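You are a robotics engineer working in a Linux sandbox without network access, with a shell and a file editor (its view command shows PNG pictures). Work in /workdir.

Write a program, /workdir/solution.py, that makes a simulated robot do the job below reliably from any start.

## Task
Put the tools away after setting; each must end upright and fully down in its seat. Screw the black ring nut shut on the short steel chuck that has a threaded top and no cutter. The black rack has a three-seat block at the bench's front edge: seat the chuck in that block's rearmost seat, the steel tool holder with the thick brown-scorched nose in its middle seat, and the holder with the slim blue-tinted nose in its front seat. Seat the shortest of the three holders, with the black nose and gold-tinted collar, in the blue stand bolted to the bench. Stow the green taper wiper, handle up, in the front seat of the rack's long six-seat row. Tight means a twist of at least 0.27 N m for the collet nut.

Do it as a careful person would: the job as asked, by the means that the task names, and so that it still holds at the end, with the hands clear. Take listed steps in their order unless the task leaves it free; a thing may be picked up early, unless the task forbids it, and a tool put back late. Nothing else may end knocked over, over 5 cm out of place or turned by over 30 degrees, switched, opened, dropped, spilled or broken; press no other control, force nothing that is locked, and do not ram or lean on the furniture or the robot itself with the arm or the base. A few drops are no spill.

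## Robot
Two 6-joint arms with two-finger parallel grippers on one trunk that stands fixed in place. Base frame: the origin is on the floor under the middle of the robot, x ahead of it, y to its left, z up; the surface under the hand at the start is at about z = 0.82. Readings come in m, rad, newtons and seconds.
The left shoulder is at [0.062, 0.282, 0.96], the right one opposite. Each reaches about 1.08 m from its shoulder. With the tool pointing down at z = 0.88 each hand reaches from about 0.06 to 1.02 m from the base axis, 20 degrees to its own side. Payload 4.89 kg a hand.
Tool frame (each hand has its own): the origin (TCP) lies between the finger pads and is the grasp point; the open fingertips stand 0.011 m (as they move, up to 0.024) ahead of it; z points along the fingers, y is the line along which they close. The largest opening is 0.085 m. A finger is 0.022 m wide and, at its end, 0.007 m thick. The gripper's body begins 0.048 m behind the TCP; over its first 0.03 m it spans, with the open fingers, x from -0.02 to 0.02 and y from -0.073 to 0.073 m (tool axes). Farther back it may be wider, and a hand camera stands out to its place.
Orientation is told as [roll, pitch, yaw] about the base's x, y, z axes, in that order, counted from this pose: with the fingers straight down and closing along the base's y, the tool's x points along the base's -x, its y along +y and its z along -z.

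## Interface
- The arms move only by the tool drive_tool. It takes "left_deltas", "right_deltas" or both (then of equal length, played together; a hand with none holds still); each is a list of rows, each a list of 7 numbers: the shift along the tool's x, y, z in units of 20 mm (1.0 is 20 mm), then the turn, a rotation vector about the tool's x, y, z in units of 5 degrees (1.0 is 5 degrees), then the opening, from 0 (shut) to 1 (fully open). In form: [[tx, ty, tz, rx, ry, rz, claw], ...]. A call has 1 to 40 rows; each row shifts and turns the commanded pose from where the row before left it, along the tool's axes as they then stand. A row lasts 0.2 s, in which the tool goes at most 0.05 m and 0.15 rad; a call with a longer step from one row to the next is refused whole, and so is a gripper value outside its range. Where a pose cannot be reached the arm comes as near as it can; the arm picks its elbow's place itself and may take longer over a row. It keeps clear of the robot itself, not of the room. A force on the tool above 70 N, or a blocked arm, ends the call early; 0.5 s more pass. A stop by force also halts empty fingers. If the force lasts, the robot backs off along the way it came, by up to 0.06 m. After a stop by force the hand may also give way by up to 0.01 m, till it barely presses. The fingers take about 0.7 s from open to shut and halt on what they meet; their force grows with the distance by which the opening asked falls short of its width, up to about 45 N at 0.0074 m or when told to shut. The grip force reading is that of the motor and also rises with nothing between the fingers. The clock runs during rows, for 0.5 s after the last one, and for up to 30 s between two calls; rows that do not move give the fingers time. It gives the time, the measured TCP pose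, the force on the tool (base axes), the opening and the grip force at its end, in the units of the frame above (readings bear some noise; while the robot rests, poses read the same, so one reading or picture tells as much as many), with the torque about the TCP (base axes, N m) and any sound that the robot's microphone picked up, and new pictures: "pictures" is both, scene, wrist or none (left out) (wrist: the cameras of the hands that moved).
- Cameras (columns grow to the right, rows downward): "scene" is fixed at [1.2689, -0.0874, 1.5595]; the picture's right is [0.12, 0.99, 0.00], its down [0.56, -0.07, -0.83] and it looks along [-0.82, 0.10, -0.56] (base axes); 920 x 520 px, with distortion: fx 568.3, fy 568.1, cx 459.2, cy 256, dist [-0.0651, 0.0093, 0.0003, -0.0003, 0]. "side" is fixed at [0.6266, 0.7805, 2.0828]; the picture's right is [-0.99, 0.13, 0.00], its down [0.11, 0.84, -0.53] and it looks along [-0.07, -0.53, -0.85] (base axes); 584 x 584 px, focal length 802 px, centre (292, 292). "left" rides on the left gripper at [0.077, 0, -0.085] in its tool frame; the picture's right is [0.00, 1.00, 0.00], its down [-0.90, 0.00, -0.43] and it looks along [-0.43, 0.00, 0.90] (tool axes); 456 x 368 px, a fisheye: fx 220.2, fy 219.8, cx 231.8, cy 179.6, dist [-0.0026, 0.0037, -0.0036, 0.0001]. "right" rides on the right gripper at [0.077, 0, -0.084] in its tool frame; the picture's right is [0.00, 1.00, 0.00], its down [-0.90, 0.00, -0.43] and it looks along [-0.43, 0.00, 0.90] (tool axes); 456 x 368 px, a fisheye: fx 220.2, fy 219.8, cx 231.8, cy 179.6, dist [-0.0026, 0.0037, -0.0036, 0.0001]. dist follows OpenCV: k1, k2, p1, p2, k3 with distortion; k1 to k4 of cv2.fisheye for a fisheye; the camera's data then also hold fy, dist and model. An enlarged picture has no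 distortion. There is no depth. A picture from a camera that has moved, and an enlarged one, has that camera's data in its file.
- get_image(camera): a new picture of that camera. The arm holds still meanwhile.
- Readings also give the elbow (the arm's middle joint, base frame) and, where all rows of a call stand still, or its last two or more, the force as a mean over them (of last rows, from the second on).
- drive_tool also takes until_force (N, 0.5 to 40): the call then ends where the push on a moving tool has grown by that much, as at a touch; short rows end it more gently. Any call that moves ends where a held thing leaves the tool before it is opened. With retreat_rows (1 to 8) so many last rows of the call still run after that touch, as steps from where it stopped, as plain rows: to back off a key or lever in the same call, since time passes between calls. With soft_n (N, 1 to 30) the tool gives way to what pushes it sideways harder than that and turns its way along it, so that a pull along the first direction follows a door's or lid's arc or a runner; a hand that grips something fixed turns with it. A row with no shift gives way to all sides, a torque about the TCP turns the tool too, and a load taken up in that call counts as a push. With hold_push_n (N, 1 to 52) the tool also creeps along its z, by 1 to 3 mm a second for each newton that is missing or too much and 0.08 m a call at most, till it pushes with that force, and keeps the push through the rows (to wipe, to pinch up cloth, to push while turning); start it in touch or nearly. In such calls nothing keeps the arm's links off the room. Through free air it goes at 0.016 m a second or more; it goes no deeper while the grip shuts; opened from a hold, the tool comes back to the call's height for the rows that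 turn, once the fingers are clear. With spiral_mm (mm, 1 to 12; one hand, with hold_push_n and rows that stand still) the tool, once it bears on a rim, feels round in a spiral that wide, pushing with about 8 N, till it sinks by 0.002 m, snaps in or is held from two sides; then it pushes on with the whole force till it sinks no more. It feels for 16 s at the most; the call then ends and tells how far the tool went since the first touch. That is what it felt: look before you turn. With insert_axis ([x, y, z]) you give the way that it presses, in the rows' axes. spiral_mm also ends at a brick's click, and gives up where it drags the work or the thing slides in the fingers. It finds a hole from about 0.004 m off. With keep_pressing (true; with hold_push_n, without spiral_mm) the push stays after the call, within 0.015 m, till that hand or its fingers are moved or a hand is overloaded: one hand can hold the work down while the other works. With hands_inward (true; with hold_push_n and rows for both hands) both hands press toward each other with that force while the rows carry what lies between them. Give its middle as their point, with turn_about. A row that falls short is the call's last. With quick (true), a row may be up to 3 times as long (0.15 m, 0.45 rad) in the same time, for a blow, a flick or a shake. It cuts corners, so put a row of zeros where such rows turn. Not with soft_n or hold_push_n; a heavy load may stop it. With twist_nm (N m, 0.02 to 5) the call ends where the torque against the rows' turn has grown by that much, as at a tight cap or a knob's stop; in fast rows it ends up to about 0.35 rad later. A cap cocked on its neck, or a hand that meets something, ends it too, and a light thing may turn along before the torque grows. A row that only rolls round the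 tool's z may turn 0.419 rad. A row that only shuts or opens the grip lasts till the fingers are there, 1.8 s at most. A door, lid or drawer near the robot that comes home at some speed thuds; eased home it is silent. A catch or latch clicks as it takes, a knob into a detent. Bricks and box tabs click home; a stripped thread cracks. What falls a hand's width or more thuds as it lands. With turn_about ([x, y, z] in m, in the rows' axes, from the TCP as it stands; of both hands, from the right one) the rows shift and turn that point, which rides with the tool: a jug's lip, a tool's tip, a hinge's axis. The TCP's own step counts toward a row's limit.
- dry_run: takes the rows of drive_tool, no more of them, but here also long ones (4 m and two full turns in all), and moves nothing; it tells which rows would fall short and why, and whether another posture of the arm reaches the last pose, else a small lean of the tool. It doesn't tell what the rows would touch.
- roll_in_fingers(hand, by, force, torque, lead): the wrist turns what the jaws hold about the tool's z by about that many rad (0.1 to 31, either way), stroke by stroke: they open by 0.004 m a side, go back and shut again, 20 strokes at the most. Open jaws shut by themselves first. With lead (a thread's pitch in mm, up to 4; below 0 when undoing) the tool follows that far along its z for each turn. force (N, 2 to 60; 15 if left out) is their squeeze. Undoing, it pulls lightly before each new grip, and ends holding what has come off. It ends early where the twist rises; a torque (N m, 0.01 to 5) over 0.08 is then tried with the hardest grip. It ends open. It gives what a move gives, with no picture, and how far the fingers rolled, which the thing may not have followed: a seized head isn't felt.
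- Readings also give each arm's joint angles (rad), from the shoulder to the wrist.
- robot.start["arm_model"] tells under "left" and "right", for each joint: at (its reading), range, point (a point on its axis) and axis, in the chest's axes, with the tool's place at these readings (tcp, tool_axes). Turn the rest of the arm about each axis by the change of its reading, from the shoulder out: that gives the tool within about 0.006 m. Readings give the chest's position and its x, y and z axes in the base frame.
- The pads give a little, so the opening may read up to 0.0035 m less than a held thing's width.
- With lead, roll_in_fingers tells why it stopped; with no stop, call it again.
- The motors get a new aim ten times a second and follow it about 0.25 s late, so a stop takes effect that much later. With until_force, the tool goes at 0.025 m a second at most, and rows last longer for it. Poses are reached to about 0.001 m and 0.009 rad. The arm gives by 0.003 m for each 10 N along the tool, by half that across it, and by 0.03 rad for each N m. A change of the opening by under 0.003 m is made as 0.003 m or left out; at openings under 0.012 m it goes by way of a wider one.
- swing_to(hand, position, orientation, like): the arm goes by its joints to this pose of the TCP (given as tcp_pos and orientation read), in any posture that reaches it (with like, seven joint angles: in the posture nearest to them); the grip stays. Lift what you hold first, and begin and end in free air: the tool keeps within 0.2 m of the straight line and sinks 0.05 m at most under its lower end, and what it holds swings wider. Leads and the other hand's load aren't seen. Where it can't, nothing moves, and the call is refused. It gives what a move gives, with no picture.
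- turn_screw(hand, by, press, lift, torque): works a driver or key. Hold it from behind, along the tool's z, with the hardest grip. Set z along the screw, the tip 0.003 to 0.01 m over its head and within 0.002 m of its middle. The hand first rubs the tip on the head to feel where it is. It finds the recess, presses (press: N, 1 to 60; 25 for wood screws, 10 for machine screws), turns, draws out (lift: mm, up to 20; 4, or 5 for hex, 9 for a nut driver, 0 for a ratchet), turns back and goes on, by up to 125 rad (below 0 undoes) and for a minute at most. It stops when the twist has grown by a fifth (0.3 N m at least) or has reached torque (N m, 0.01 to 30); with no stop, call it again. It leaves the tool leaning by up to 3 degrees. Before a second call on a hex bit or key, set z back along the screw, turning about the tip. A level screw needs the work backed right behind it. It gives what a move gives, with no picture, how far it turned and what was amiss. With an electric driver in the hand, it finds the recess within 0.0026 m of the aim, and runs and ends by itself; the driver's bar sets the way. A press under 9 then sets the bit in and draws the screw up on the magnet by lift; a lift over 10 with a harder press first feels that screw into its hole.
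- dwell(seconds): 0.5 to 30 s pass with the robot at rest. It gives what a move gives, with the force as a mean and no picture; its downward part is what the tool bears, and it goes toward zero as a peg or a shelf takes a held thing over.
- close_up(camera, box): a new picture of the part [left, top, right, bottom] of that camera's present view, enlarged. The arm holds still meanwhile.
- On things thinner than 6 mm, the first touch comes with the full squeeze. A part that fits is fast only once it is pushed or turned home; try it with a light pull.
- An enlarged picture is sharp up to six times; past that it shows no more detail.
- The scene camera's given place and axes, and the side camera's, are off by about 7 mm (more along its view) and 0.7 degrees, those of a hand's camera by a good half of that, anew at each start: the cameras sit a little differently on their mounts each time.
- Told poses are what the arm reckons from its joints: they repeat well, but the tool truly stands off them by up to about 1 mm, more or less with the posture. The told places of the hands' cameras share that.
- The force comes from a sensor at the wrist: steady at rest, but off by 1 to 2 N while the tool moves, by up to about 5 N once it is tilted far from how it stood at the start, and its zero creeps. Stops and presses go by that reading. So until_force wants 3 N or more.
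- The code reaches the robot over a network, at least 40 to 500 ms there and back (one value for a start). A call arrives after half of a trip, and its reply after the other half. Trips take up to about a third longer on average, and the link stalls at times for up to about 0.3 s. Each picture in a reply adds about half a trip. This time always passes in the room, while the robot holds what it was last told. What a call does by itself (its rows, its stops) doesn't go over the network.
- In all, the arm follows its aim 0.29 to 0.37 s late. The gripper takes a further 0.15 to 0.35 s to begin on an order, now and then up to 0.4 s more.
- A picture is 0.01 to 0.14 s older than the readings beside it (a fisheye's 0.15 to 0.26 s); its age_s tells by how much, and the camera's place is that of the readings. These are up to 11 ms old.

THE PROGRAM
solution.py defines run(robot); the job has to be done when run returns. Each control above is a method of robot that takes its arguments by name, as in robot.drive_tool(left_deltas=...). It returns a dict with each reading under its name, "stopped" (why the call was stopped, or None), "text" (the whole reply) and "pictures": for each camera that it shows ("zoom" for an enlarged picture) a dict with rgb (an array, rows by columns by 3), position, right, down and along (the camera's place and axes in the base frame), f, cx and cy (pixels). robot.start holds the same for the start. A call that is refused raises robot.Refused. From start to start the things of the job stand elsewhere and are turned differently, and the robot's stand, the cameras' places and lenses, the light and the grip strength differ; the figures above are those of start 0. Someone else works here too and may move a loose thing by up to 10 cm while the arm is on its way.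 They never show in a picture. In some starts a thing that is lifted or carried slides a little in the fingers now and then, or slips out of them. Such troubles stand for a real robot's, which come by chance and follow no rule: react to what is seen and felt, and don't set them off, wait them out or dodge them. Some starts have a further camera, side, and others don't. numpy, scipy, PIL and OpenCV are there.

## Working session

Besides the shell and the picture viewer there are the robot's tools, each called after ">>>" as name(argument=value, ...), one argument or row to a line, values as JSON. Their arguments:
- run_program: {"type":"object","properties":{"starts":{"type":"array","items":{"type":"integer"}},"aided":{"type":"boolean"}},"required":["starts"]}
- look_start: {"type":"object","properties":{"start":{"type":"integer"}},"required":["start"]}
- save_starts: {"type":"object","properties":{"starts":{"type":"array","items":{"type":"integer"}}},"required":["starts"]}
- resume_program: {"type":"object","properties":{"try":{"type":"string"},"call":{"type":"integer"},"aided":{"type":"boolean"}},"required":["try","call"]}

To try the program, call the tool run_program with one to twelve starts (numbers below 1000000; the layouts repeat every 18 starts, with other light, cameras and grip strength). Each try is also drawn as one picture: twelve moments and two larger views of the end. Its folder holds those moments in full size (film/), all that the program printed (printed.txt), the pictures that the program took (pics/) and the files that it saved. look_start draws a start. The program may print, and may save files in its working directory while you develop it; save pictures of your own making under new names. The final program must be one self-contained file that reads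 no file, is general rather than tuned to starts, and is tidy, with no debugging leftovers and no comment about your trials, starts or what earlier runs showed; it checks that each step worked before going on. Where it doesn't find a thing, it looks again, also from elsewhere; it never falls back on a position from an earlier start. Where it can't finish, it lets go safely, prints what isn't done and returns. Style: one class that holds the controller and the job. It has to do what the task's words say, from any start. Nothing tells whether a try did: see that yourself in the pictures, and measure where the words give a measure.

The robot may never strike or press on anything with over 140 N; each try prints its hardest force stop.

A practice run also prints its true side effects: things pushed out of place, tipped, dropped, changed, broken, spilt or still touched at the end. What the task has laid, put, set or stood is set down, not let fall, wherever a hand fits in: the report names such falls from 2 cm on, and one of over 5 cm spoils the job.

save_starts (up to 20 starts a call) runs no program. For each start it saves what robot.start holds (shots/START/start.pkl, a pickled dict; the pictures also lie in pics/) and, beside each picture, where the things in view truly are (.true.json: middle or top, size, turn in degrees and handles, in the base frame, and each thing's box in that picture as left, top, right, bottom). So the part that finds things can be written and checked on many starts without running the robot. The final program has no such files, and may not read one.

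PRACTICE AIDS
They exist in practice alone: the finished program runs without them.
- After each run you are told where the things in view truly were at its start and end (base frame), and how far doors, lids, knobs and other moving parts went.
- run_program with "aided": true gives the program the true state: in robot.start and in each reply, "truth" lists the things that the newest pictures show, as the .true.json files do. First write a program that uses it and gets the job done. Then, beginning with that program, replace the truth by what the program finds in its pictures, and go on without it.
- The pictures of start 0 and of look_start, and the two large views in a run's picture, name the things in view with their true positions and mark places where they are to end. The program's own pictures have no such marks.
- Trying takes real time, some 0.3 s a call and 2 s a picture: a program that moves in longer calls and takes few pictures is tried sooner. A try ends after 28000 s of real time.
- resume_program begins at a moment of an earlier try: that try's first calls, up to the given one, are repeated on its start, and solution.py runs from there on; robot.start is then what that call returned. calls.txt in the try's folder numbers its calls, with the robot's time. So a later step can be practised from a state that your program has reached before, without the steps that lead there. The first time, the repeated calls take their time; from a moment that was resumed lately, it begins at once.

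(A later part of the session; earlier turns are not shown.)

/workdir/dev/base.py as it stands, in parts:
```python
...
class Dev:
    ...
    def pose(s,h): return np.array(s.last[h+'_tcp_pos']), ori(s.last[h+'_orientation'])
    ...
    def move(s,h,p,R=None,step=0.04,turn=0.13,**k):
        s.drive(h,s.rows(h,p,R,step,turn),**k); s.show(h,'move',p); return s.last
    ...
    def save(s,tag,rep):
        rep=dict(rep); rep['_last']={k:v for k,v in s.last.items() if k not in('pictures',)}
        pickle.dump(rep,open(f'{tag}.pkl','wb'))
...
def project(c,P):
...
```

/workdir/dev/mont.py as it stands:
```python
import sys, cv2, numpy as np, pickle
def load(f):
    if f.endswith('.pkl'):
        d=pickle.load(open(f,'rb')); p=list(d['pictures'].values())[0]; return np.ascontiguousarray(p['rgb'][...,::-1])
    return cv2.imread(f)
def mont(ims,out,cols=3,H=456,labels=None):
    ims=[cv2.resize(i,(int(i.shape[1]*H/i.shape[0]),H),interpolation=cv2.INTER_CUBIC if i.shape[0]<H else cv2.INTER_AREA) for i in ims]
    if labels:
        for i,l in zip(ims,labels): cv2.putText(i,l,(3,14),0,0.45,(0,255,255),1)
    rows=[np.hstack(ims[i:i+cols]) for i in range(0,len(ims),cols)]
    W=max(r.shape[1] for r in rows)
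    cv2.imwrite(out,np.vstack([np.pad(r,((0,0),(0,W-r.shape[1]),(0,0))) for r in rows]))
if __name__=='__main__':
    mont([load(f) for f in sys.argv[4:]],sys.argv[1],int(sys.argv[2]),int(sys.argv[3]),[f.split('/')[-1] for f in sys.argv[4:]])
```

>>> run_program(
  starts=[1,2,3,4,5,6],
  aided=true,
)

```text
start 1: the program ran to its end; ended at 180 s after 104 calls; force stops 0; side effects: none; picture: runs/006_start1/film.png
truly, at the start (base frame, m): collet chuck middle [0.72, 0.02, 0.882], turned -90.0 degrees; taper wiper middle [0.615, 0.004, 0.873], turned 161.0 degrees; rack seat 7 top [0.47, 0.355, 1.008], turned -90.0 degrees; rack seat 3 top [0.654, 0.217, 1.008], turned -90.0 degrees; tool holder middle [0.523, -0.465, 0.907], turned 117.0 degrees; rack seat 2 top [0.549, 0.211, 1.008], turned -90.0 degrees; tool holder middle [0.506, -0.244, 0.912], turned -88.0 degrees; rack seat 1 top [0.462, 0.203, 1.008], turned -90.0 degrees; tool holder middle [0.495, -0.11, 0.897], turned -90.0 degrees; assembly stand top [0.72, 0.02, 0.832], turned -90.0 degrees
truly, at the end (base frame, m): collet chuck middle [0.654, 0.216, 1.057], turned -141.0 degrees; taper wiper middle [0.47, 0.355, 1.064], turned 71.0 degrees; rack seat 7 top [0.47, 0.355, 1.008], turned -90.0 degrees; rack seat 3 top [0.654, 0.217, 1.008], turned -90.0 degrees; tool holder middle [0.549, 0.211, 1.095], turned 169.0 degrees; rack seat 2 top [0.549, 0.211, 1.008], turned -90.0 degrees; tool holder middle [0.661, -0.236, 0.857], turned -88.0 degrees; rack seat 1 top [0.462, 0.203, 1.008], turned -90.0 degrees; tool holder middle [0.719, 0.02, 0.91], turned -56.0 degrees; assembly stand top [0.72, 0.02, 0.832], turned -90.0 degrees
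.898]
grip r t 152.8 [0.503, -0.244, 1.117]  [0.009, -0.789, 0.0] F [-0.5, -1.0, -1.1] T [0.13, -0.14, 0.04] gap 0.068 0.1  
move r t 153.9 [0.5034, -0.244, 1.1895] [ 0.4  0.  -0.5] [0.009, -0.787, -0.002] F [0.3, -1.1, -1.7] T [0.13, -0.12, 0.05] gap 0.068 0.1  
move r t 155.4 [0.4535, -0.394, 1.2007] [0.1 0.  0.7] [-0.006, -0.788, 0.003] F [-0.6, 0.1, -0.7] T [0.02, -0.1, -0.06] gap 0.068 0.2  
move r t 158.0 [0.3524, -0.1094, 1.048] [-1.2  0.6  0.6] [0.004, -0.788, 0.0] F [0.6, 0.1, -0.3] T [0.02, 0.03, -0.06] gap 0.068 0.1  
move r t 159.5 [0.4379, -0.1106, 0.9626] [-0.5 -0.6  0. ] [0.005, -0.78, 0.0] F [-0.2, -0.3, -0.5] T [0.07, -0.04, -0.01] gap 0.068 0.1  
move r t 161.1 [0.4921, -0.1104, 0.9084] [-0.1 -0.4 -0.4] [-0.007, -0.784, 0.0] F [0.3, -0.9, -0.4] T [0.12, 0.01, 0.05] gap 0.068 0.1  
grip r t 162.7 [0.4922, -0.1102, 0.9098]  [-0.004, -0.789, -0.003] F [0.5, -1.1, 2.4] T [0.13, -0.19, -0.01] gap 0.0347 33.4  
CARRY black
move r t 163.6 [0.4925, -0.1109, 0.9274] [ 0.3 -0.7 -2.4] [-0.007, -0.782, 0.0] F [1.0, -0.6, -10.0] T [0.08, 0.08, 0.02] gap 0.0347 34.0  
move r t 165.1 [0.4917, -0.1098, 1.0871] [-0.5  0.4  1.1] [-0.007, -0.782, 0.0] F [0.4, 0.2, -10.5] T [0.0, 0.0, -0.08] gap 0.0347 33.3  
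move r t 167.4 [0.7179, 0.0179, 1.0868] [ 0.3 -0.5  0.8] [0.0, -0.789, 0.585] F [-0.3, 0.3, -10.1] T [0.02, -0.03, -0.09] gap 0.0344 33.6  
move r t 168.9 [0.7179, 0.0188, 0.9621] [0.3 0.4 0.1] [-0.002, -0.789, 0.594] F [-0.8, -0.4, -8.9] T [-0.01, 0.03, -0.04] gap 0.0344 33.7  
     T black [0.72, 0.02, 0.949] [0.063, 0.063, 0.154] -56.0 1 [0.871, 1.026]
move r t 172.3 [0.7175, 0.0179, 0.9232] [-0.1 -0.5 16.2] [-0.002, -0.796, 0.593] F [1.0, -0.9, -5.6] T [0.06, -0.05, 0.03] gap 0.0344 33.8 stopped in row 14 (right hand): the force on the tool changed by as much as was asked; the commanded pose now lies on the row's line, as far along as the tool got 
grip r t 173.8 [0.7178, 0.0181, 0.9232]  [0.004, -0.787, 0.59] F [-0.4, -0.3, 0.4] T [0.02, 0.02, -0.03] gap 0.068 0.0  
move r t 175.1 [0.6641, -0.0166, 0.9866] [-0.9  1.1 -0.1] [0.003, -0.789, 0.59] F [-0.1, -0.4, 0.5] T [0.03, 0.05, -0.01] gap 0.068 0.0  
move r t 177.2 [0.6139, -0.1654, 1.2008] [-0.2  1.2  0.8] [0.0, -0.785, -0.002] F [0.5, -0.3, -1.1] T [0.05, -0.03, -0.02] gap 0.068 0.1  
move r t 179.9 [0.3508, -0.4489, 1.2517] [0.8 1.1 1.7] [-0.002, -0.005, 0.002] F [0.6, 0.1, 0.9] T [-0.04, 0.12, -0.02] gap 0.068 0.1  
     T black [0.719, 0.02, 0.91] [0.063, 0.063, 0.154] -56.0 0 [0.833, 0.987]

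start 2: the program ran to its end; ended at 49 s after 27 calls; force stops 0; side effects: none; picture: runs/006_start2/film.png
truly, at the start (base frame, m): collet chuck middle [0.82, 0.12, 0.882], turned -90.0 degrees; taper wiper middle [0.654, 0.13, 0.873], turned -13.0 degrees; rack seat 7 top [0.57, 0.455, 1.008], turned -90.0 degrees; rack seat 3 top [0.754, 0.317, 1.008], turned -90.0 degrees; tool holder middle [0.612, -0.263, 0.907], turned 101.0 degrees; rack seat 2 top [0.649, 0.311, 1.008], turned -90.0 degrees; tool holder middle [0.621, -0.135, 0.912], turned 101.0 degrees; rack seat 1 top [0.562, 0.303, 1.008], turned -90.0 degrees; tool holder middle [0.614, -0.022, 0.897], turned 133.0 degrees; assembly stand top [0.82, 0.12, 0.832], turned -90.0 degrees
truly, at the end (base frame, m): collet chuck middle [0.82, 0.12, 0.882], turned -90.0 degrees; taper wiper middle [0.57, 0.455, 1.064], turned -103.0 degrees; rack seat 7 top [0.57, 0.455, 1.008], turned -90.0 degrees; rack seat 3 top [0.754, 0.317, 1.008], turned -90.0 degrees; tool holder middle [0.612, -0.263, 0.907], turned 101.0 degrees; rack seat 2 top [0.649, 0.311, 1.008], turned -90.0 degrees; tool holder middle [0.621, -0.135, 0.912], turned 101.0 degrees; rack seat 1 top [0.562, 0.303, 1.008], turned -90.0 degrees; tool holder middle [0.614, -0.022, 0.897], turned 133.0 degrees; assembly stand top [0.82, 0.12, 0.832], turned -90.0 degrees; 12 mm end mill middle [0.82, -0.023, 0.869], turned -90.0 degrees; 12 mm end mill middle [0.82, -0.061, 0.869], turned -70.0 degrees; 12 mm end mill middle [0.82, -0.099, 0.869], turned -50.0 degrees; worn 12 mm end mill middle [0.881, -0.046, 0.826], turned -4.0 degrees; end mill block middle [0.82, -0.08, 0.838], turned -90.0 degrees; collet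 nut middle [0.72, -0.099, 0.831], turned -95.0 degrees
57, 1.2007] [0.8 0.7 0.7] [0.0, 0.007, -0.002] F [-0.1, 0.1, -0.4] T [-0.01, -0.01, -0.01] gap 0.0333 21.7  
move l t 21.4 [0.5706, 0.4544, 1.1399] [ 0.6 -0.6 -0.1] [0.002, -0.007, -0.002] F [-0.4, -0.1, -0.3] T [0.0, -0.03, -0.01] gap 0.0333 21.9  
     T taper wiper [0.57, 0.455, 1.101] [0.06, 0.06, 0.107] -103.0 0 [1.047, 1.155]
move l t 24.9 [0.5703, 0.4549, 1.1027] [ 0.3 -0.1 17.7] [0.003, -0.009, -0.002] F [0.1, -0.3, 0.1] T [0.03, 0.0, 0.02] gap 0.0333 21.7 stopped in row 13 (left hand): the force on the tool changed by as much as was asked; the commanded pose now lies on the row's line, as far along as the tool got 
grip l t 26.5 [0.5703, 0.4549, 1.1027]  [0.003, -0.009, -0.002] F [-0.2, 0.0, 0.0] T [0.0, -0.01, 0.01] gap 0.068 0.0  
move l t 27.9 [0.5689, 0.4545, 1.1923] [-0.6 -0.1 -0.4] [0.003, -0.01, -0.002] F [0.3, 0.0, -0.4] T [-0.01, 0.06, -0.01] gap 0.068 0.1  
move l t 30.5 [0.5509, 0.0995, 1.25] [ 0.9 -0.5  0. ] [0.004, -0.007, 0.0] F [-0.1, 0.1, 0.0] T [-0.03, -0.01, 0.0] gap 0.068 0.1  
move l t 34.8 [0.7198, -0.1002, 1.0497] [-0.2 -0.2 -0.3] [0.003, 0.003, 2.272] F [0.1, -0.1, 0.3] T [0.01, 0.02, 0.02] gap 0.068 0.0  
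     T taper wiper [0.57, 0.455, 1.064] [0.06, 0.06, 0.107] -103.0 0 [1.01, 1.117]
move l t 36.8 [0.7201, -0.0995, 0.9009] [0.1 0.5 0.9] [0.003, 0.003, 2.271] F [0.2, 0.2, -0.1] T [-0.02, 0.02, 0.01] gap 0.064 0.0  
move l t 37.8 [0.7196, -0.1003, 0.9002] [-0.4 -0.3  0.2] [-0.004, -0.007, 2.262] F [-0.3, -0.4, 0.0] T [0.05, -0.05, 0.02] gap 0.064 0.0  
move l t 38.7 [0.7208, -0.0998, 0.9] [0.8 0.2 0. ] [0.004, 0.005, 2.271] F [0.0, -0.1, 0.1] T [0.0, 0.02, 0.0] gap 0.064 0.0  
move l t 42.1 [0.7198, -0.1, 0.8428] [-0.2  0.  -0.2] [0.004, 0.004, 2.271] F [0.0, 0.0, -0.1] T [-0.02, 0.01, 0.01] gap 0.064 0.0  
grip l t 44.0 [0.7198, -0.1, 0.8428]  [0.004, 0.005, 2.271] F [0.2, 0.1, -0.1] T [-0.02, 0.0, 0.01] gap 0.0492 22.0  
CARRY nut
move l t 45.0 [0.7201, -0.1001, 0.8697] [ 0.1 -0.1 -0.3] [0.004, 0.004, 2.271] F [0.0, 0.6, -1.9] T [-0.08, 0.01, 0.01] gap 0.0492 22.5  
move l t 46.6 [0.7197, -0.1, 1.0159] [ -0.3   0.  -34.1] [0.003, 0.002, 2.271] F [0.3, 0.4, -0.2] T [-0.04, 0.06, 0.01] gap 0.0065 1.2 stopped in row 5 (left hand): the held thing left the tool; the commanded pose is now the measured one 
move l t 48.8 [0.8203, 0.1193, 1.0503] [ 0.3 -0.7  0.3] [0.002, 0.004, 2.098] F [-0.2, -0.2, 0.0] T [0.05, 0.0, 0.01] gap 0.0 15.8  
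LOST nut
     T collet nut [0.72, -0.099, 0.831] [0.05, 0.05, 0.022] -95.0 0 [0.82, 0.842]

start 3: the program ran to its end; ended at 185 s after 104 calls; force stops 0; side effects: none; picture: runs/006_start3/film.png
truly, at the start (base frame, m): collet chuck middle [0.72, 0.12, 0.882], turned -90.0 degrees; taper wiper middle [0.576, 0.123, 0.873], turned 111.0 degrees; rack seat 7 top [0.47, 0.455, 1.008], turned -90.0 degrees; rack seat 3 top [0.654, 0.317, 1.008], turned -90.0 degrees; tool holder middle [0.509, -0.265, 0.907], turned 47.0 degrees; rack seat 2 top [0.549, 0.311, 1.008], turned -90.0 degrees; tool holder middle [0.526, -0.122, 0.912], turned -99.0 degrees; rack seat 1 top [0.462, 0.303, 1.008], turned -90.0 degrees; tool holder middle [0.535, 0.003, 0.897], turned -52.0 degrees; assembly stand top [0.72, 0.12, 0.832], turned -90.0 degrees
truly, at the end (base frame, m): collet chuck middle [0.654, 0.317, 1.057], turned -130.0 degrees; taper wiper middle [0.47, 0.455, 1.064], turned 22.0 degrees; rack seat 7 top [0.47, 0.455, 1.008], turned -90.0 degrees; rack seat 3 top [0.654, 0.317, 1.008], turned -90.0 degrees; tool holder middle [0.55, 0.311, 1.095], turned 102.0 degrees; rack seat 2 top [0.549, 0.311, 1.008], turned -90.0 degrees; tool holder middle [0.463, 0.304, 1.1], turned -40.0 degrees; rack seat 1 top [0.462, 0.303, 1.008], turned -90.0 degrees; tool holder middle [0.72, 0.12, 0.91], turned -13.0 degrees; assembly stand top [0.72, 0.12, 0.832], turned -90.0 degrees; collet nut middle [0.654, 0.317, 1.103], turned -129.0 degrees
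1, 0.04] gap 0.0678 0.1  
move r t 157.2 [0.4296, 0.245, 1.2254] [-0.4  1.7  0.1] [0.007, -0.793, 1.065] F [0.9, 1.8, -2.3] T [0.07, -0.07, -0.02] gap 0.0678 0.0  
move r t 159.8 [0.3797, 0.0957, 1.2013] [0.1 0.7 1.3] [-0.014, -0.787, 0.009] F [0.0, 0.5, -0.6] T [-0.03, -0.11, -0.08] gap 0.0678 0.2  
move r t 161.5 [0.3924, 0.0031, 1.0475] [-1.2  0.1  0.1] [-0.001, -0.785, 0.0] F [-0.5, 1.2, 0.1] T [-0.09, -0.09, -0.15] gap 0.0678 0.0  
move r t 163.1 [0.4783, 0.0031, 0.9617] [-0.1  0.1 -0.9] [0.009, -0.782, -0.008] F [0.2, -0.1, -0.5] T [0.03, -0.09, -0.02] gap 0.0678 0.0  
     T blue [0.463, 0.304, 1.1] [0.063, 0.063, 0.185] -40.0 0 [1.008, 1.193]
move r t 164.8 [0.5321, 0.0031, 0.9088] [-0.1  0.1 -0. ] [-0.003, -0.783, 0.002] F [0.2, 1.1, 0.0] T [-0.08, -0.03, -0.13] gap 0.0678 0.1  
grip r t 167.0 [0.5322, 0.0027, 0.9098]  [0.005, -0.787, -0.005] F [0.8, 0.0, 2.4] T [0.04, -0.09, -0.17] gap 0.0346 31.1  
CARRY black
move r t 168.0 [0.5324, 0.0031, 0.9272] [ 0.2  0.4 -2.6] [-0.004, -0.782, 0.002] F [-0.1, 1.3, -10.4] T [-0.1, -0.1, -0.16] gap 0.0346 31.4  
move r t 169.6 [0.5313, 0.0029, 1.0869] [-0.9  0.2  0.9] [-0.004, -0.782, 0.002] F [-0.1, 0.7, -10.8] T [-0.03, -0.13, -0.11] gap 0.0346 30.7  
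move r t 171.6 [0.7172, 0.1174, 1.0875] [-0.6 -0.8  1.5] [-0.004, -0.787, 0.686] F [0.8, 0.9, -11.8] T [0.06, -0.09, -0.03] gap 0.0346 30.5  
move r t 173.1 [0.7185, 0.1188, 0.9617] [ 0.7  0.6 -0.3] [-0.002, -0.787, 0.686] F [0.7, 0.7, -10.6] T [0.01, -0.03, -0.02] gap 0.0346 30.9  
     T black [0.721, 0.121, 0.949] [0.063, 0.063, 0.154] -13.0 1 [0.871, 1.026]
move r t 176.7 [0.7179, 0.1176, 0.923] [ 0.1 -0.6 16. ] [0.011, -0.796, 0.676] F [1.4, 1.6, -6.3] T [-0.04, -0.11, -0.19] gap 0.0339 30.7 stopped in row 14 (right hand): the force on the tool changed by as much as was asked; the commanded pose now lies on the row's line, as far along as the tool got 
grip r t 178.0 [0.7182, 0.1181, 0.923]  [-0.002, -0.789, 0.691] F [0.9, 0.9, -1.3] T [0.03, -0.06, -0.02] gap 0.0675 0.1  
move r t 179.4 [0.6692, 0.0777, 0.9861] [ 0.3  0.2 -0.3] [-0.002, -0.791, 0.691] F [0.4, 1.3, -1.6] T [0.0, -0.13, -0.1] gap 0.0675 0.1  
move r t 181.7 [0.6185, -0.0717, 1.2008] [-0.7  0.6  0.8] [0.0, -0.782, 0.0] F [0.5, 0.8, -0.8] T [-0.03, -0.07, -0.11] gap 0.0675 0.0  
move r t 184.8 [0.3506, -0.4486, 1.2503] [0.6 1.4 0.3] [0.005, -0.007, -0.002] F [0.1, 0.5, -0.3] T [-0.06, 0.01, -0.01] gap 0.0675 0.1  
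     T black [0.72, 0.12, 0.91] [0.063, 0.063, 0.154] -13.0 0 [0.833, 0.987]

start 4: the program ran to its end; ended at 194 s after 113 calls; force stops 0; side effects: none; picture: runs/006_start4/film.png
truly, at the start (base frame, m): collet chuck middle [0.77, 0.07, 0.882], turned -90.0 degrees; taper wiper middle [0.537, 0.096, 0.873], turned -161.0 degrees; rack seat 7 top [0.52, 0.405, 1.008], turned -90.0 degrees; rack seat 3 top [0.704, 0.267, 1.008], turned -90.0 degrees; tool holder middle [0.57, -0.419, 0.907], turned -68.0 degrees; rack seat 2 top [0.599, 0.261, 1.008], turned -90.0 degrees; tool holder middle [0.559, -0.175, 0.912], turned -69.0 degrees; rack seat 1 top [0.512, 0.253, 1.008], turned -90.0 degrees; tool holder middle [0.562, -0.079, 0.897], turned 164.0 degrees; assembly stand top [0.77, 0.07, 0.832], turned -90.0 degrees
truly, at the end (base frame, m): collet chuck middle [0.689, 0.269, 1.077], turned -135.0 degrees; taper wiper middle [0.52, 0.405, 1.064], turned 123.0 degrees; rack seat 7 top [0.52, 0.405, 1.008], turned -90.0 degrees; rack seat 3 top [0.704, 0.267, 1.008], turned -90.0 degrees; tool holder middle [0.599, 0.261, 1.095], turned -16.0 degrees; rack seat 2 top [0.599, 0.261, 1.008], turned -90.0 degrees; tool holder middle [0.696, -0.158, 0.856], turned -86.0 degrees; rack seat 1 top [0.512, 0.253, 1.008], turned -90.0 degrees; tool holder middle [0.769, 0.07, 0.91], turned -161.0 degrees; assembly stand top [0.77, 0.07, 0.832], turned -90.0 degrees; collet nut middle [0.671, 0.271, 1.119], turned -133.0 degrees
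 -0.3, -0.7] T [0.0, 0.06, 0.01] gap 0.068 0.0  
move r t 167.2 [0.4221, -0.079, 1.0477] [1.5 0.  0.3] [-0.005, -0.785, 0.0] F [-0.1, -1.1, -0.4] T [0.07, 0.05, 0.09] gap 0.068 0.1  
move r t 168.6 [0.5052, -0.0788, 0.9621] [-0.2  0.2 -0.5] [-0.004, -0.784, 0.0] F [-0.1, -0.7, 0.3] T [0.02, 0.11, 0.05] gap 0.068 0.0  
     T blue [0.696, -0.158, 0.856] [0.063, 0.063, 0.185] -86.0 85 [0.813, 0.899]
move r t 170.3 [0.5592, -0.078, 0.9091] [0.  1.  0.3] [0.007, -0.78, -0.007] F [0.1, -1.0, 0.0] T [0.06, 0.1, 0.09] gap 0.068 0.0  
move r t 171.3 [0.5586, -0.0795, 0.909] [-0.6 -0.5  0.2] [0.002, -0.792, 0.005] F [0.1, -0.6, 0.2] T [0.03, 0.13, 0.05] gap 0.068 0.0  
move r t 172.3 [0.5594, -0.079, 0.9088] [ 0.2  0.  -0. ] [-0.004, -0.785, 0.0] F [0.1, -0.7, 0.0] T [0.03, 0.11, 0.06] gap 0.068 0.1  
grip r t 174.1 [0.5599, -0.079, 0.9103]  [0.002, -0.789, -0.005] F [-0.1, -1.1, 3.6] T [0.08, -0.04, 0.03] gap 0.0335 36.9  
CARRY black
move r t 175.2 [0.5596, -0.079, 0.9283] [-0.3  0.  -2. ] [-0.004, -0.78, -0.002] F [0.1, -0.5, -10.2] T [0.02, 0.08, 0.03] gap 0.0335 36.5  
move r t 176.9 [0.5597, -0.0795, 1.0862] [-0.2 -0.5  0.2] [-0.004, -0.782, -0.002] F [0.4, -1.1, -10.1] T [0.07, 0.12, 0.08] gap 0.0335 36.6  
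move r t 179.1 [0.7667, 0.0689, 1.0859] [-1.   0.5 -0.1] [-0.002, -0.784, 0.606] F [-1.1, -0.9, -9.8] T [0.04, 0.01, -0.02] gap 0.0335 36.7  
move r t 180.7 [0.7684, 0.0689, 0.9622] [0.7 0.5 0.2] [-0.002, -0.784, 0.607] F [0.0, -1.1, -9.5] T [0.03, 0.14, 0.06] gap 0.0335 36.9  
     T black [0.77, 0.07, 0.949] [0.063, 0.063, 0.154] -161.0 0 [0.872, 1.026]
move r t 184.2 [0.7675, 0.0688, 0.9232] [-0.2  0.4 16.2] [0.002, -0.787, 0.604] F [1.5, 0.2, -4.5] T [0.13, 0.09, 0.04] gap 0.0335 36.8 stopped in row 14 (right hand): the force on the tool changed by as much as was asked; the commanded pose now lies on the row's line, as far along as the tool got 
grip r t 186.2 [0.7674, 0.0688, 0.9232]  [0.002, -0.787, 0.604] F [-0.3, -1.0, 0.5] T [0.02, 0.1, 0.03] gap 0.0683 0.1  
move r t 187.6 [0.7148, 0.0325, 0.9865] [-0.2  0.  -0.2] [0.003, -0.789, 0.604] F [-0.2, -0.8, -0.5] T [0.06, 0.03, 0.02] gap 0.0683 0.0  
move r t 189.7 [0.6649, -0.1181, 1.1999] [ 0.1 -0.6 -0.1] [-0.003, -0.785, 0.005] F [-0.1, -0.3, -0.3] T [-0.01, 0.06, 0.0] gap 0.0683 0.0  
move r t 193.8 [0.3483, -0.4484, 1.2496] [-1.7  1.6 -0.4] [0.004, 0.002, -0.003] F [0.4, 0.3, 0.3] T [-0.03, 0.07, 0.0] gap 0.0683 0.1  
     T black [0.769, 0.07, 0.91] [0.063, 0.063, 0.154] -161.0 0 [0.833, 0.987]

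start 5: the program ran to its end; ended at 191 s after 106 calls; force stops 0; side effects: none; picture: runs/006_start5/film.png
truly, at the start (base frame, m): collet chuck middle [0.77, 0.07, 0.882], turned -90.0 degrees; taper wiper middle [0.539, 0.07, 0.873], turned -6.0 degrees; rack seat 7 top [0.52, 0.405, 1.008], turned -90.0 degrees; rack seat 3 top [0.704, 0.267, 1.008], turned -90.0 degrees; tool holder middle [0.557, -0.393, 0.907], turned 169.0 degrees; rack seat 2 top [0.599, 0.261, 1.008], turned -90.0 degrees; tool holder middle [0.585, -0.175, 0.912], turned 12.0 degrees; rack seat 1 top [0.512, 0.253, 1.008], turned -90.0 degrees; tool holder middle [0.599, -0.079, 0.897], turned 177.0 degrees; assembly stand top [0.77, 0.07, 0.832], turned -90.0 degrees
truly, at the end (base frame, m): collet chuck middle [0.704, 0.266, 1.057], turned -123.0 degrees; taper wiper middle [0.52, 0.405, 1.064], turned -96.0 degrees; rack seat 7 top [0.52, 0.405, 1.008], turned -90.0 degrees; rack seat 3 top [0.704, 0.267, 1.008], turned -90.0 degrees; tool holder middle [0.599, 0.261, 1.095], turned -139.0 degrees; rack seat 2 top [0.599, 0.261, 1.008], turned -90.0 degrees; tool holder middle [0.512, 0.253, 1.1], turned 78.0 degrees; rack seat 1 top [0.512, 0.253, 1.008], turned -90.0 degrees; tool holder middle [0.77, 0.071, 0.91], turned -149.0 degrees; assembly stand top [0.77, 0.07, 0.832], turned -90.0 degrees
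 [1.6, 0.8, -0.2] T [-0.09, 0.13, 0.07] gap 0.0688 0.0  
move r t 163.4 [0.4246, 0.0484, 1.2009] [-0.5  0.4  0.9] [0.001, -0.787, 0.006] F [0.4, -0.1, 1.2] T [0.01, 0.18, -0.01] gap 0.0688 0.0  
move r t 165.4 [0.4562, -0.0798, 1.0465] [-1.4 -0.8 -0.9] [-0.001, -0.778, -0.002] F [0.4, 0.2, 1.5] T [-0.02, 0.21, -0.04] gap 0.0688 0.1  
move r t 167.0 [0.5427, -0.0793, 0.9625] [ 0.3 -0.3 -0.1] [0.002, -0.786, -0.004] F [0.0, -0.3, 1.1] T [0.03, 0.13, 0.03] gap 0.0688 0.0  
     T blue [0.512, 0.253, 1.1] [0.063, 0.063, 0.185] 78.0 0 [1.008, 1.193]
move r t 168.9 [0.5965, -0.0783, 0.9096] [0.3 0.7 0.8] [0.002, -0.786, -0.005] F [-0.2, -0.5, 1.3] T [0.05, 0.14, 0.04] gap 0.0688 0.1  
move r t 169.9 [0.5958, -0.0798, 0.9086] [-0.4 -0.8 -0.2] [0.002, -0.787, 0.004] F [0.0, 0.1, 0.8] T [-0.01, 0.1, 0.0] gap 0.0688 0.1  
grip r t 172.1 [0.596, -0.0795, 0.9093]  [-0.004, -0.79, 0.007] F [0.2, 0.1, 3.3] T [-0.03, 0.04, -0.02] gap 0.0346 42.9  
CARRY black
move r t 173.1 [0.5959, -0.0794, 0.9281] [-0.1  0.1 -1.2] [-0.003, -0.785, 0.007] F [0.4, -0.1, -9.3] T [0.03, 0.12, 0.01] gap 0.0346 42.8  
move r t 174.7 [0.5958, -0.0801, 1.086] [-0.2 -0.6  0. ] [-0.003, -0.785, 0.007] F [0.4, 0.2, -9.2] T [-0.02, 0.13, -0.05] gap 0.0346 42.9  
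move r t 176.7 [0.7677, 0.0685, 1.0867] [0.  0.1 0.7] [-0.005, -0.787, 0.601] F [0.7, 0.2, -8.9] T [-0.06, 0.15, 0.03] gap 0.0346 42.8  
move r t 178.3 [0.7679, 0.0692, 0.9619] [ 0.2  0.8 -0.1] [-0.003, -0.785, 0.609] F [1.3, 0.2, -9.2] T [-0.08, 0.19, 0.06] gap 0.0346 42.3  
     T black [0.77, 0.071, 0.95] [0.063, 0.063, 0.154] -148.0 1 [0.872, 1.027]
move r t 182.1 [0.767, 0.0685, 0.9221] [-0.7  0.1 15.1] [-0.007, -0.791, 0.611] F [3.7, 0.9, -5.7] T [-0.12, 0.06, 0.05] gap 0.0346 42.6 stopped in row 14 (right hand): the force on the tool changed by as much as was asked; the commanded pose now lies on the row's line, as far along as the tool got 
grip r t 183.5 [0.7671, 0.0685, 0.9222]  [0.009, -0.785, 0.6] F [1.1, 0.8, 0.4] T [-0.12, 0.15, 0.0] gap 0.0678 0.1  
move r t 184.9 [0.7147, 0.0321, 0.9856] [-0.4  0.2 -0.3] [0.01, -0.787, 0.598] F [1.7, 1.1, 0.2] T [-0.12, 0.18, 0.01] gap 0.0678 0.1  
move r t 187.1 [0.6651, -0.1169, 1.2003] [0.4 1.  0.3] [0.0, -0.787, 0.004] F [0.0, -0.2, 0.8] T [0.02, 0.1, 0.01] gap 0.0678 0.1  
move r t 190.3 [0.3498, -0.449, 1.2522] [-0.2  1.   2.2] [-0.007, -0.004, 0.001] F [0.0, 0.3, 0.1] T [-0.03, 0.01, 0.0] gap 0.0678 0.1  
     T black [0.77, 0.071, 0.91] [0.063, 0.063, 0.154] -149.0 0 [0.833, 0.987]

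start 6: the program ran to its end; ended at 179 s after 102 calls; force stops 0; side effects: none; picture: runs/006_start6/film.png
truly, at the start (base frame, m): collet chuck middle [0.77, 0.07, 0.882], turned -90.0 degrees; taper wiper middle [0.545, 0.037, 0.873], turned 70.0 degrees; rack seat 7 top [0.52, 0.405, 1.008], turned -90.0 degrees; rack seat 3 top [0.704, 0.267, 1.008], turned -90.0 degrees; tool holder middle [0.563, -0.372, 0.907], turned -168.0 degrees; rack seat 2 top [0.599, 0.261, 1.008], turned -90.0 degrees; tool holder middle [0.582, -0.167, 0.912], turned -20.0 degrees; rack seat 1 top [0.512, 0.253, 1.008], turned -90.0 degrees; tool holder middle [0.556, -0.067, 0.897], turned 99.0 degrees; assembly stand top [0.77, 0.07, 0.832], turned -90.0 degrees; collet nut middle [0.67, -0.15, 0.831], turned -90.0 degrees; tube cap middle [0.75, -0.27, 0.906], turned -90.0 degrees
truly, at the end (base frame, m): collet chuck middle [0.705, 0.266, 1.057], turned -129.0 degrees; taper wiper middle [0.582, 0.146, 0.855], turned -2.0 degrees; rack seat 7 top [0.52, 0.405, 1.008], turned -90.0 degrees; rack seat 3 top [0.704, 0.267, 1.008], turned -90.0 degrees; tool holder middle [0.599, 0.261, 1.095], turned -120.0 degrees; rack seat 2 top [0.599, 0.261, 1.008], turned -90.0 degrees; tool holder middle [0.512, 0.254, 1.1], turned 29.0 degrees; rack seat 1 top [0.512, 0.253, 1.008], turned -90.0 degrees; tool holder middle [0.9, -0.056, 0.856], turned -13.0 degrees; assembly stand top [0.77, 0.07, 0.832], turned -90.0 degrees
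[-0.01, -0.12, -0.07] gap 0.0683 0.0  
move r t 149.4 [0.4748, 0.1987, 1.2301] [-0.6  1.3 -0.5] [0.0, -0.785, 0.988] F [-0.2, -0.2, -0.2] T [0.02, -0.05, -0.01] gap 0.0683 0.1  
move r t 151.9 [0.4238, 0.0492, 1.1998] [-1.   0.5 -0.2] [0.003, -0.784, -0.007] F [0.1, -1.8, 0.0] T [0.13, -0.01, 0.18] gap 0.0683 0.1  
move r t 153.7 [0.4154, -0.0674, 1.0478] [ 0.8 -0.4  0.4] [-0.002, -0.787, 0.003] F [-0.1, -1.6, 0.5] T [0.1, 0.01, 0.18] gap 0.0683 0.0  
move r t 155.0 [0.4988, -0.0671, 0.9619] [-0.6 -0.1 -0.7] [-0.007, -0.782, 0.003] F [-0.2, -1.8, 0.3] T [0.14, -0.01, 0.2] gap 0.0683 0.0  
     T blue [0.512, 0.254, 1.1] [0.063, 0.063, 0.185] 29.0 0 [1.008, 1.193]
move r t 156.8 [0.5531, -0.0665, 0.9094] [-0.1  0.5  0.6] [0.002, -0.787, -0.003] F [-0.2, -1.9, -0.5] T [0.14, -0.11, 0.19] gap 0.0683 0.2  
grip r t 159.0 [0.5534, -0.0672, 0.9103]  [0.009, -0.791, -0.005] F [0.2, -3.0, 2.5] T [0.17, -0.08, 0.3] gap 0.034 20.5  
CARRY black
move r t 159.9 [0.554, -0.0669, 0.9272] [ 0.6  0.3 -3.1] [0.007, -0.786, -0.005] F [0.3, -1.9, -9.2] T [0.16, 0.05, 0.19] gap 0.034 20.1  
move r t 161.4 [0.5524, -0.0667, 1.088] [-1.   0.5  2. ] [0.007, -0.787, -0.007] F [-0.2, -1.6, -9.7] T [0.11, 0.0, 0.16] gap 0.034 20.5  
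move r t 163.6 [0.7674, 0.0682, 1.0852] [-0.3 -0.2 -0.8] [-0.007, -0.78, 0.612] F [-0.7, -1.3, -9.6] T [0.07, -0.06, 0.04] gap 0.0336 19.6  
move r t 165.1 [0.7683, 0.0697, 0.9628] [0.6 1.3 0.8] [0.005, -0.794, 0.604] F [-0.4, -1.3, -0.2] T [0.1, -0.08, 0.1] gap 0.0012 2.0 stopped in row 4 (right hand): the held thing left the tool; the commanded pose is now the measured one 
move r t 166.0 [0.7672, 0.0691, 0.9615] [-0.5  0.7 -0.5] [0.003, -0.784, 0.604] F [-0.4, -1.2, 0.0] T [0.08, -0.06, 0.08] gap 0.0 16.5  
     T black [0.9, -0.056, 0.856] [0.063, 0.063, 0.154] -13.0 84 [0.805, 0.906]
move r t 169.8 [0.7688, 0.0678, 0.9075] [ 1.1 -0.6  0.5] [0.003, -0.784, 0.604] F [-0.3, -1.1, 0.0] T [0.06, -0.06, 0.08] gap 0.0 16.5  
grip r t 171.5 [0.7688, 0.0678, 0.9074]  [0.003, -0.784, 0.604] F [-0.3, -1.2, 0.1] T [0.07, -0.05, 0.09] gap 0.0681 0.0  
move r t 172.9 [0.7166, 0.0322, 0.9711] [-0.   0.7 -0. ] [0.005, -0.785, 0.604] F [-0.5, -1.1, -0.4] T [0.09, -0.1, 0.06] gap 0.0681 0.0  
move r t 175.0 [0.6653, -0.1175, 1.2005] [-1.3  0.3  0.5] [0.002, -0.784, -0.004] F [-0.6, -2.0, -0.2] T [0.15, -0.09, 0.18] gap 0.0681 0.0  
move r t 178.3 [0.3495, -0.4483, 1.2499] [-0.5  1.7 -0.1] [0.0, -0.007, -0.003] F [0.7, 0.2, 0.5] T [-0.04, 0.11, 0.0] gap 0.0681 0.0
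```

```bash
cd /workdir; grep -E 'LOST|MOVED' runs/*/printed.txt | cut -c1-400
```

```text
runs/005_start0/printed.txt:LOST wiper clock: 191.4
runs/006_start1/printed.txt:LOST blue ['clock: 150.8', "right joints allow a turn about the tool's z of: [2.967, -3.142]", 'stopped in row 5 (right hand): the held thing left the tool; the commanded pose is now the measured one']
runs/006_start2/printed.txt:LOST nut
runs/006_start4/printed.txt:MOVED
runs/006_start4/printed.txt:MOVED
runs/006_start4/printed.txt:LOST blue ['clock: 160.1', "right joints allow a turn about the tool's z of: [2.793, -3.142]", 'heard: thud', 'stopped in row 6 (right hand): the held thing left the tool; the commanded pose is now the measured one']
runs/006_start6/printed.txt:LOST wiper ['clock: 16.3', "left joints allow a turn about the tool's z of: [5.061, -1.047]", 'heard: thud', 'stopped in row 7 (left hand): the held thing left the tool; the commanded pose is now the measured one']
```

```bash
cd /workdir; for s in 1 2 4 6; do echo "== $s"; grep -B5 -A4 -E 'left the tool; the commanded pose is now the measured one $|MOVED' runs/006_start$s/printed.txt | cut -c1-175 | sed 's/, /,/g; s/ T \[[^]]*\] gap/ gap/'; done; for s in 1 2 3 4 5 6; do echo $s $(grep -E '^grip [lr]' runs/006_start$s/printed.txt | awk '{for(i=1;i<=NF;i++) if($i=="gap" && $(i+2)>5) printf "%s%s ",$2,$(i+2)}'); done
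```

```text
== 1
     T brown [0.549,0.211,1.095] [0.063,0.063,0.174] 169.0 0 [1.008,1.182]
move r t 146.5 [0.5034,-0.2439,0.9428] [ 0.2  0.1 -0. ] [0.007,-0.787,0.0] F [-0.1,-0.4,-1.1] gap 0.0675 0.1  
grip r t 148.4 [0.5032,-0.2442,0.9427]  [0.009,-0.789,-0.002] F [-0.7,-1.7,-0.8] gap 0.0253 33.7  
CARRY blue
move r t 149.3 [0.5033,-0.2439,0.9622] [ 0.1  0.3 -0.5] [0.007,-0.786,0.0] F [0.2,-0.5,-10.0] gap 0.0253 34.2  
move r t 150.8 [0.503,-0.2441,1.117] [ -0.2   0.1 -73. ] [0.007,-0.787,0.0] F [-0.5,-1.1,-0.8] gap 0.0 25.8 stopped in row 5 (right hand): the held
LOST blue ['clock: 150.8',"right joints allow a turn about the tool's z of: [2.967,-3.142]",'stopped in row 5 (right hand): the held thing left the tool; the commanded pose
     T blue [0.661,-0.236,0.857] [0.063,0.063,0.185] -88.0 84 [0.816,0.898]
grip r t 152.8 [0.503,-0.244,1.117]  [0.009,-0.789,0.0] F [-0.5,-1.0,-1.1] gap 0.068 0.1  
move r t 153.9 [0.5034,-0.244,1.1895] [ 0.4  0.  -0.5] [0.009,-0.787,-0.002] F [0.3,-1.1,-1.7] gap 0.068 0.1  
== 2
move l t 38.7 [0.7208,-0.0998,0.9] [0.8 0.2 0. ] [0.004,0.005,2.271] F [0.0,-0.1,0.1] gap 0.064 0.0  
move l t 42.1 [0.7198,-0.1,0.8428] [-0.2  0.  -0.2] [0.004,0.004,2.271] F [0.0,0.0,-0.1] gap 0.064 0.0  
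grip l t 44.0 [0.7198,-0.1,0.8428]  [0.004,0.005,2.271] F [0.2,0.1,-0.1] gap 0.0492 22.0  
CARRY nut
move l t 45.0 [0.7201,-0.1001,0.8697] [ 0.1 -0.1 -0.3] [0.004,0.004,2.271] F [0.0,0.6,-1.9] gap 0.0492 22.5  
move l t 46.6 [0.7197,-0.1,1.0159] [ -0.3   0.  -34.1] [0.003,0.002,2.271] F [0.3,0.4,-0.2] gap 0.0065 1.2 stopped in row 5 (left hand): the held t
move l t 48.8 [0.8203,0.1193,1.0503] [ 0.3 -0.7  0.3] [0.002,0.004,2.098] F [-0.2,-0.2,0.0] gap 0.0 15.8  
LOST nut
     T collet nut [0.72,-0.099,0.831] [0.05,0.05,0.022] -95.0 0 [0.82,0.842]
== 4
move r t 2.4 [0.3504,-0.4499,1.2496] [ 0.4  0.1 -0.4] [0.003,-0.002,0.0] F [0.2,0.2,0.2] gap 0.0853 0.1  
move l t 5.8 [0.5371,0.0958,1.1993] [ 0.1 -0.2 -0.7] [0.003,-0.002,1.571] F [-0.6,0.0,-0.2] gap 0.0591 0.1  
move l t 7.8 [0.5376,0.0961,0.9699] [ 0.6  0.1 -0.1] [-0.003,0.0,1.571] F [0.4,-0.2,-0.5] gap 0.0591 0.1  
     T taper wiper [0.592,0.121,0.873] [0.06,0.06,0.107] -157.0 0 [0.82,0.927]
     T collet nut [0.67,-0.15,0.831] [0.05,0.05,0.022] -90.0 0 [0.82,0.842]
MOVED
move l t 10.0 [0.5368,0.0965,1.2007] [-0.2  0.5  0.7] [-0.005,0.002,1.571] F [-0.4,0.2,-0.1] gap 0.0591 0.0  
move l t 11.2 [0.5918,0.1208,1.1999] [-0.2 -0.2 -0.1] [0.0,0.002,1.569] F [-0.7,0.1,0.0] gap 0.0591 0.1  
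move l t 13.2 [0.5919,0.1211,0.97] [-0.1  0.1  0. ] [0.0,0.002,1.571] F [-1.0,-0.2,-0.5] gap 0.0591 0.1  
     T taper wiper [0.625,0.135,0.873] [0.06,0.06,0.107] -157.0 0 [0.82,0.927]
MOVED
move l t 15.3 [0.5914,0.1202,1.1993] [-0.6 -0.8 -0.7] [0.002,0.0,1.571] F [-0.4,-0.6,-0.5] gap 0.0591 0.1  
move l t 16.3 [0.625,0.1348,1.2006] [ 0.  -0.2  0.6] [0.003,0.0,1.571] F [-0.2,-0.2,-0.3] gap 0.0591 0.0  
move l t 18.4 [0.6261,0.1352,0.9703] [1.1 0.2 0.3] [0.0,-0.003,1.571] F [0.2,-0.8,0.5] gap 0.0591 0.1  
move l t 21.7 [0.6256,0.1349,0.9118] [ 0.6 -0.1 -0.2] [-0.001,-0.005,1.571] F [-0.1,-0.4,0.4] gap 0.0591 0.0  
== 6
grip r t 159.0 [0.5534,-0.0672,0.9103]  [0.009,-0.791,-0.005] F [0.2,-3.0,2.5] gap 0.034 20.5  
CARRY black
move r t 159.9 [0.554,-0.0669,0.9272] [ 0.6  0.3 -3.1] [0.007,-0.786,-0.005] F [0.3,-1.9,-9.2] gap 0.034 20.1  
move r t 161.4 [0.5524,-0.0667,1.088] [-1.   0.5  2. ] [0.007,-0.787,-0.007] F [-0.2,-1.6,-9.7] gap 0.034 20.5  
move r t 163.6 [0.7674,0.0682,1.0852] [-0.3 -0.2 -0.8] [-0.007,-0.78,0.612] F [-0.7,-1.3,-9.6] gap 0.0336 19.6  
move r t 165.1 [0.7683,0.0697,0.9628] [0.6 1.3 0.8] [0.005,-0.794,0.604] F [-0.4,-1.3,-0.2] gap 0.0012 2.0 stopped in row 4 (right hand): the held th
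move r t 166.0 [0.7672,0.0691,0.9615] [-0.5  0.7 -0.5] [0.003,-0.784,0.604] F [-0.4,-1.2,0.0] gap 0.0 16.5  
     T black [0.9,-0.056,0.856] [0.063,0.063,0.154] -13.0 84 [0.805,0.906]
move r t 169.8 [0.7688,0.0678,0.9075] [ 1.1 -0.6  0.5] [0.003,-0.784,0.604] F [-0.3,-1.1,0.0] gap 0.0 16.5  
grip r t 171.5 [0.7688,0.0678,0.9074]  [0.003,-0.784,0.604] F [-0.3,-1.2,0.1] gap 0.0681 0.0  
1 l33.3 l33.7 l33.5 l33.7 l33.5 l33.9 r33.8 r33.7 r33.4
2 l22.1 l22.0
3 l31.0 l30.8 l30.7 l30.5 l30.5 l30.5 r30.9 r30.1 r31.1
4 l36.3 l36.1 l36.8 l36.7 l36.6 l36.9 r35.4 r37.1 r36.9
5 l43.8 l43.3 l43.1 l43.3 l43.7 l42.8 r44.2 r43.7 r42.9
6 l21.1 l20.5 l20.9 l21.0 l21.3 l20.4 r21.1 r20.5 r20.5
```

View /workdir/runs/006_start6/film.png

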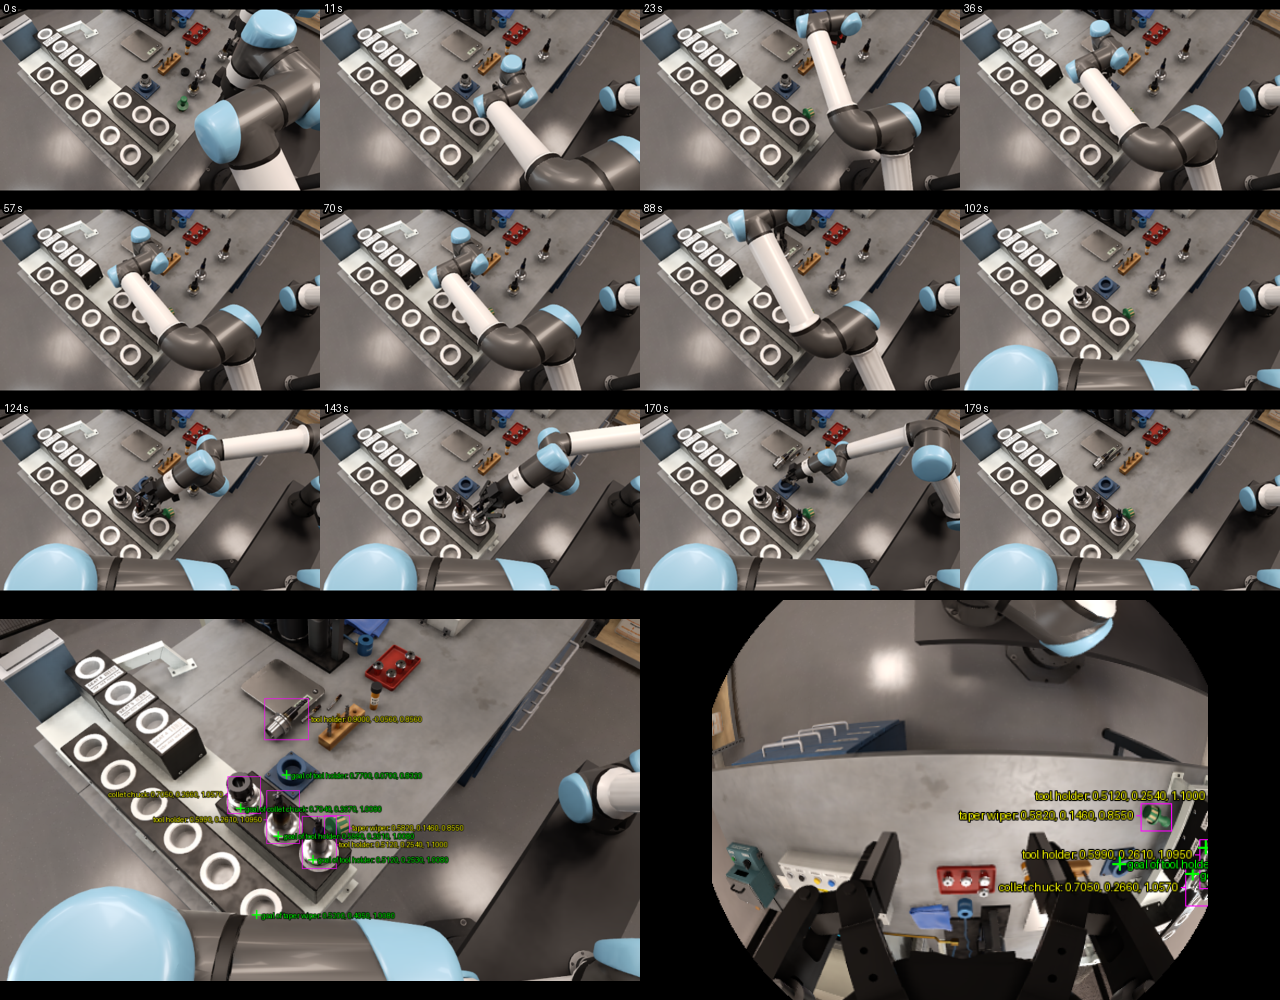

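```bash
cd /workdir; grep -n -E '^[0-9]+ 14[5-9]|^[0-9]+ 15[0-1]' runs/006_start1/calls.txt; cat > dev/e6.py <<'E'
def run(robot):
    d=Dev(robot); h='right'; d.claw[h]=0
    sc=robot.get_image(camera='scene')['pictures']['scene']
    p,R=d.pose(h)
    u,v=project(sc,p+[0.03,0,0.0])
    for i in range(9):
        d.move(h,p+[0,0,0.02*(i+1)])
        rep=robot.close_up(camera='scene',box=[int(u-110),int(v-90),int(u+110),int(v+110)]); d.save(f'z{i}',rep)
        print([(t['centre'],t['tilt']) for t in rep['truth'] if max(t['size'])==0.185])
        if d.last['stopped'] or d.last['right_finger_gap']<0.005: break
E
cat dev/base.py dev/e6.py > solution.py
```

```text
80:80 146.5 s drive_tool
81:81 148.4 s drive_tool
82:82 149.3 s drive_tool
83:83 150.8 s drive_tool
84:84 150.9 s get_image
85:85 151.1 s get_image
```

>>> resume_program(
  try="006_start1",
  call=81,
  aided=true,
)

```text
start 1: the program ran to its end; ended at 152 s after 7 calls; force stops 0; side effects: holder is still touched; picture: runs/007_start1/film.png
truly, at the start (base frame, m): collet chuck middle [0.72, 0.02, 0.882], turned -90.0 degrees; taper wiper middle [0.615, 0.004, 0.873], turned 161.0 degrees; rack seat 7 top [0.47, 0.355, 1.008], turned -90.0 degrees; rack seat 3 top [0.654, 0.217, 1.008], turned -90.0 degrees; tool holder middle [0.523, -0.465, 0.907], turned 117.0 degrees; rack seat 2 top [0.549, 0.211, 1.008], turned -90.0 degrees; tool holder middle [0.506, -0.244, 0.912], turned -88.0 degrees; rack seat 1 top [0.462, 0.203, 1.008], turned -90.0 degrees; tool holder middle [0.495, -0.11, 0.897], turned -90.0 degrees; assembly stand top [0.72, 0.02, 0.832], turned -90.0 degrees
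truly, at the end (base frame, m): collet chuck middle [0.654, 0.216, 1.057], turned -141.0 degrees; taper wiper middle [0.47, 0.355, 1.064], turned 71.0 degrees; rack seat 7 top [0.47, 0.355, 1.008], turned -90.0 degrees; rack seat 3 top [0.654, 0.217, 1.008], turned -90.0 degrees; tool holder middle [0.549, 0.211, 1.095], turned 169.0 degrees; rack seat 2 top [0.549, 0.211, 1.008], turned -90.0 degrees; tool holder middle [0.507, -0.244, 0.913], turned -87.0 degrees; rack seat 1 top [0.462, 0.203, 1.008], turned -90.0 degrees; tool holder middle [0.495, -0.11, 0.897], turned -90.0 degrees; assembly stand top [0.72, 0.02, 0.832], turned -90.0 degrees; tube cap middle [0.7, -0.32, 0.906], turned -90.0 degrees; end mill tube middle [0.7, -0.32, 0.866], turned -90.0 degrees; 12 mm end mill middle [0.72, -0.199, 0.869], turned -50.0 degrees; 12 mm end mill middle [0.72, -0.161, 0.869], turned -70.0 degrees; end mill block middle [0.72, -0.18, 0.838], turned -90.0 degrees; 12 mm end mill middle [0.72, -0.123, 0.869], turned -90.0 degrees
move right t 149.4 pos [0.5034, -0.2439, 0.9626] err [-0.1  0.2  0. ] ori [0.007, -0.786, 0.0] F [-0.1, -0.9, -10.5] T [0.13, -0.06, 0.03] gap 0.0253 gf 33.6 stop None
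[([0.506, -0.243, 0.933], 0)]
move right t 150.5 pos [0.5029, -0.2445, 0.9833] err [-0.6 -0.4  0.7] ori [0.009, -0.787, 0.0] F [-0.7, -0.3, -11.2] T [0.07, -0.19, -0.02] gap 0.0253 gf 33.6 stop None
[([0.505, -0.244, 0.953], 0)]
move right t 151.8 pos [0.5037, -0.2437, 1.0034] err [0.2 0.4 0.8] ori [0.005, -0.788, 0.0] F [-0.5, -1.2, 0.8] T [0.13, -0.02, 0.09] gap 0.0115 gf 33.8 stop stopped in row 1 (right hand): the held thing left the tool; the commanded pose is now the measured one
[([0.507, -0.244, 0.912], 0)]
```

```bash
cd /workdir; R=runs/$(ls runs | tail -1); python3 dev/mont.py tmp/m.png 3 330 $R/z?.pkl runs/006_start1/blue_lostw.pkl
```

```text
(no output)
```

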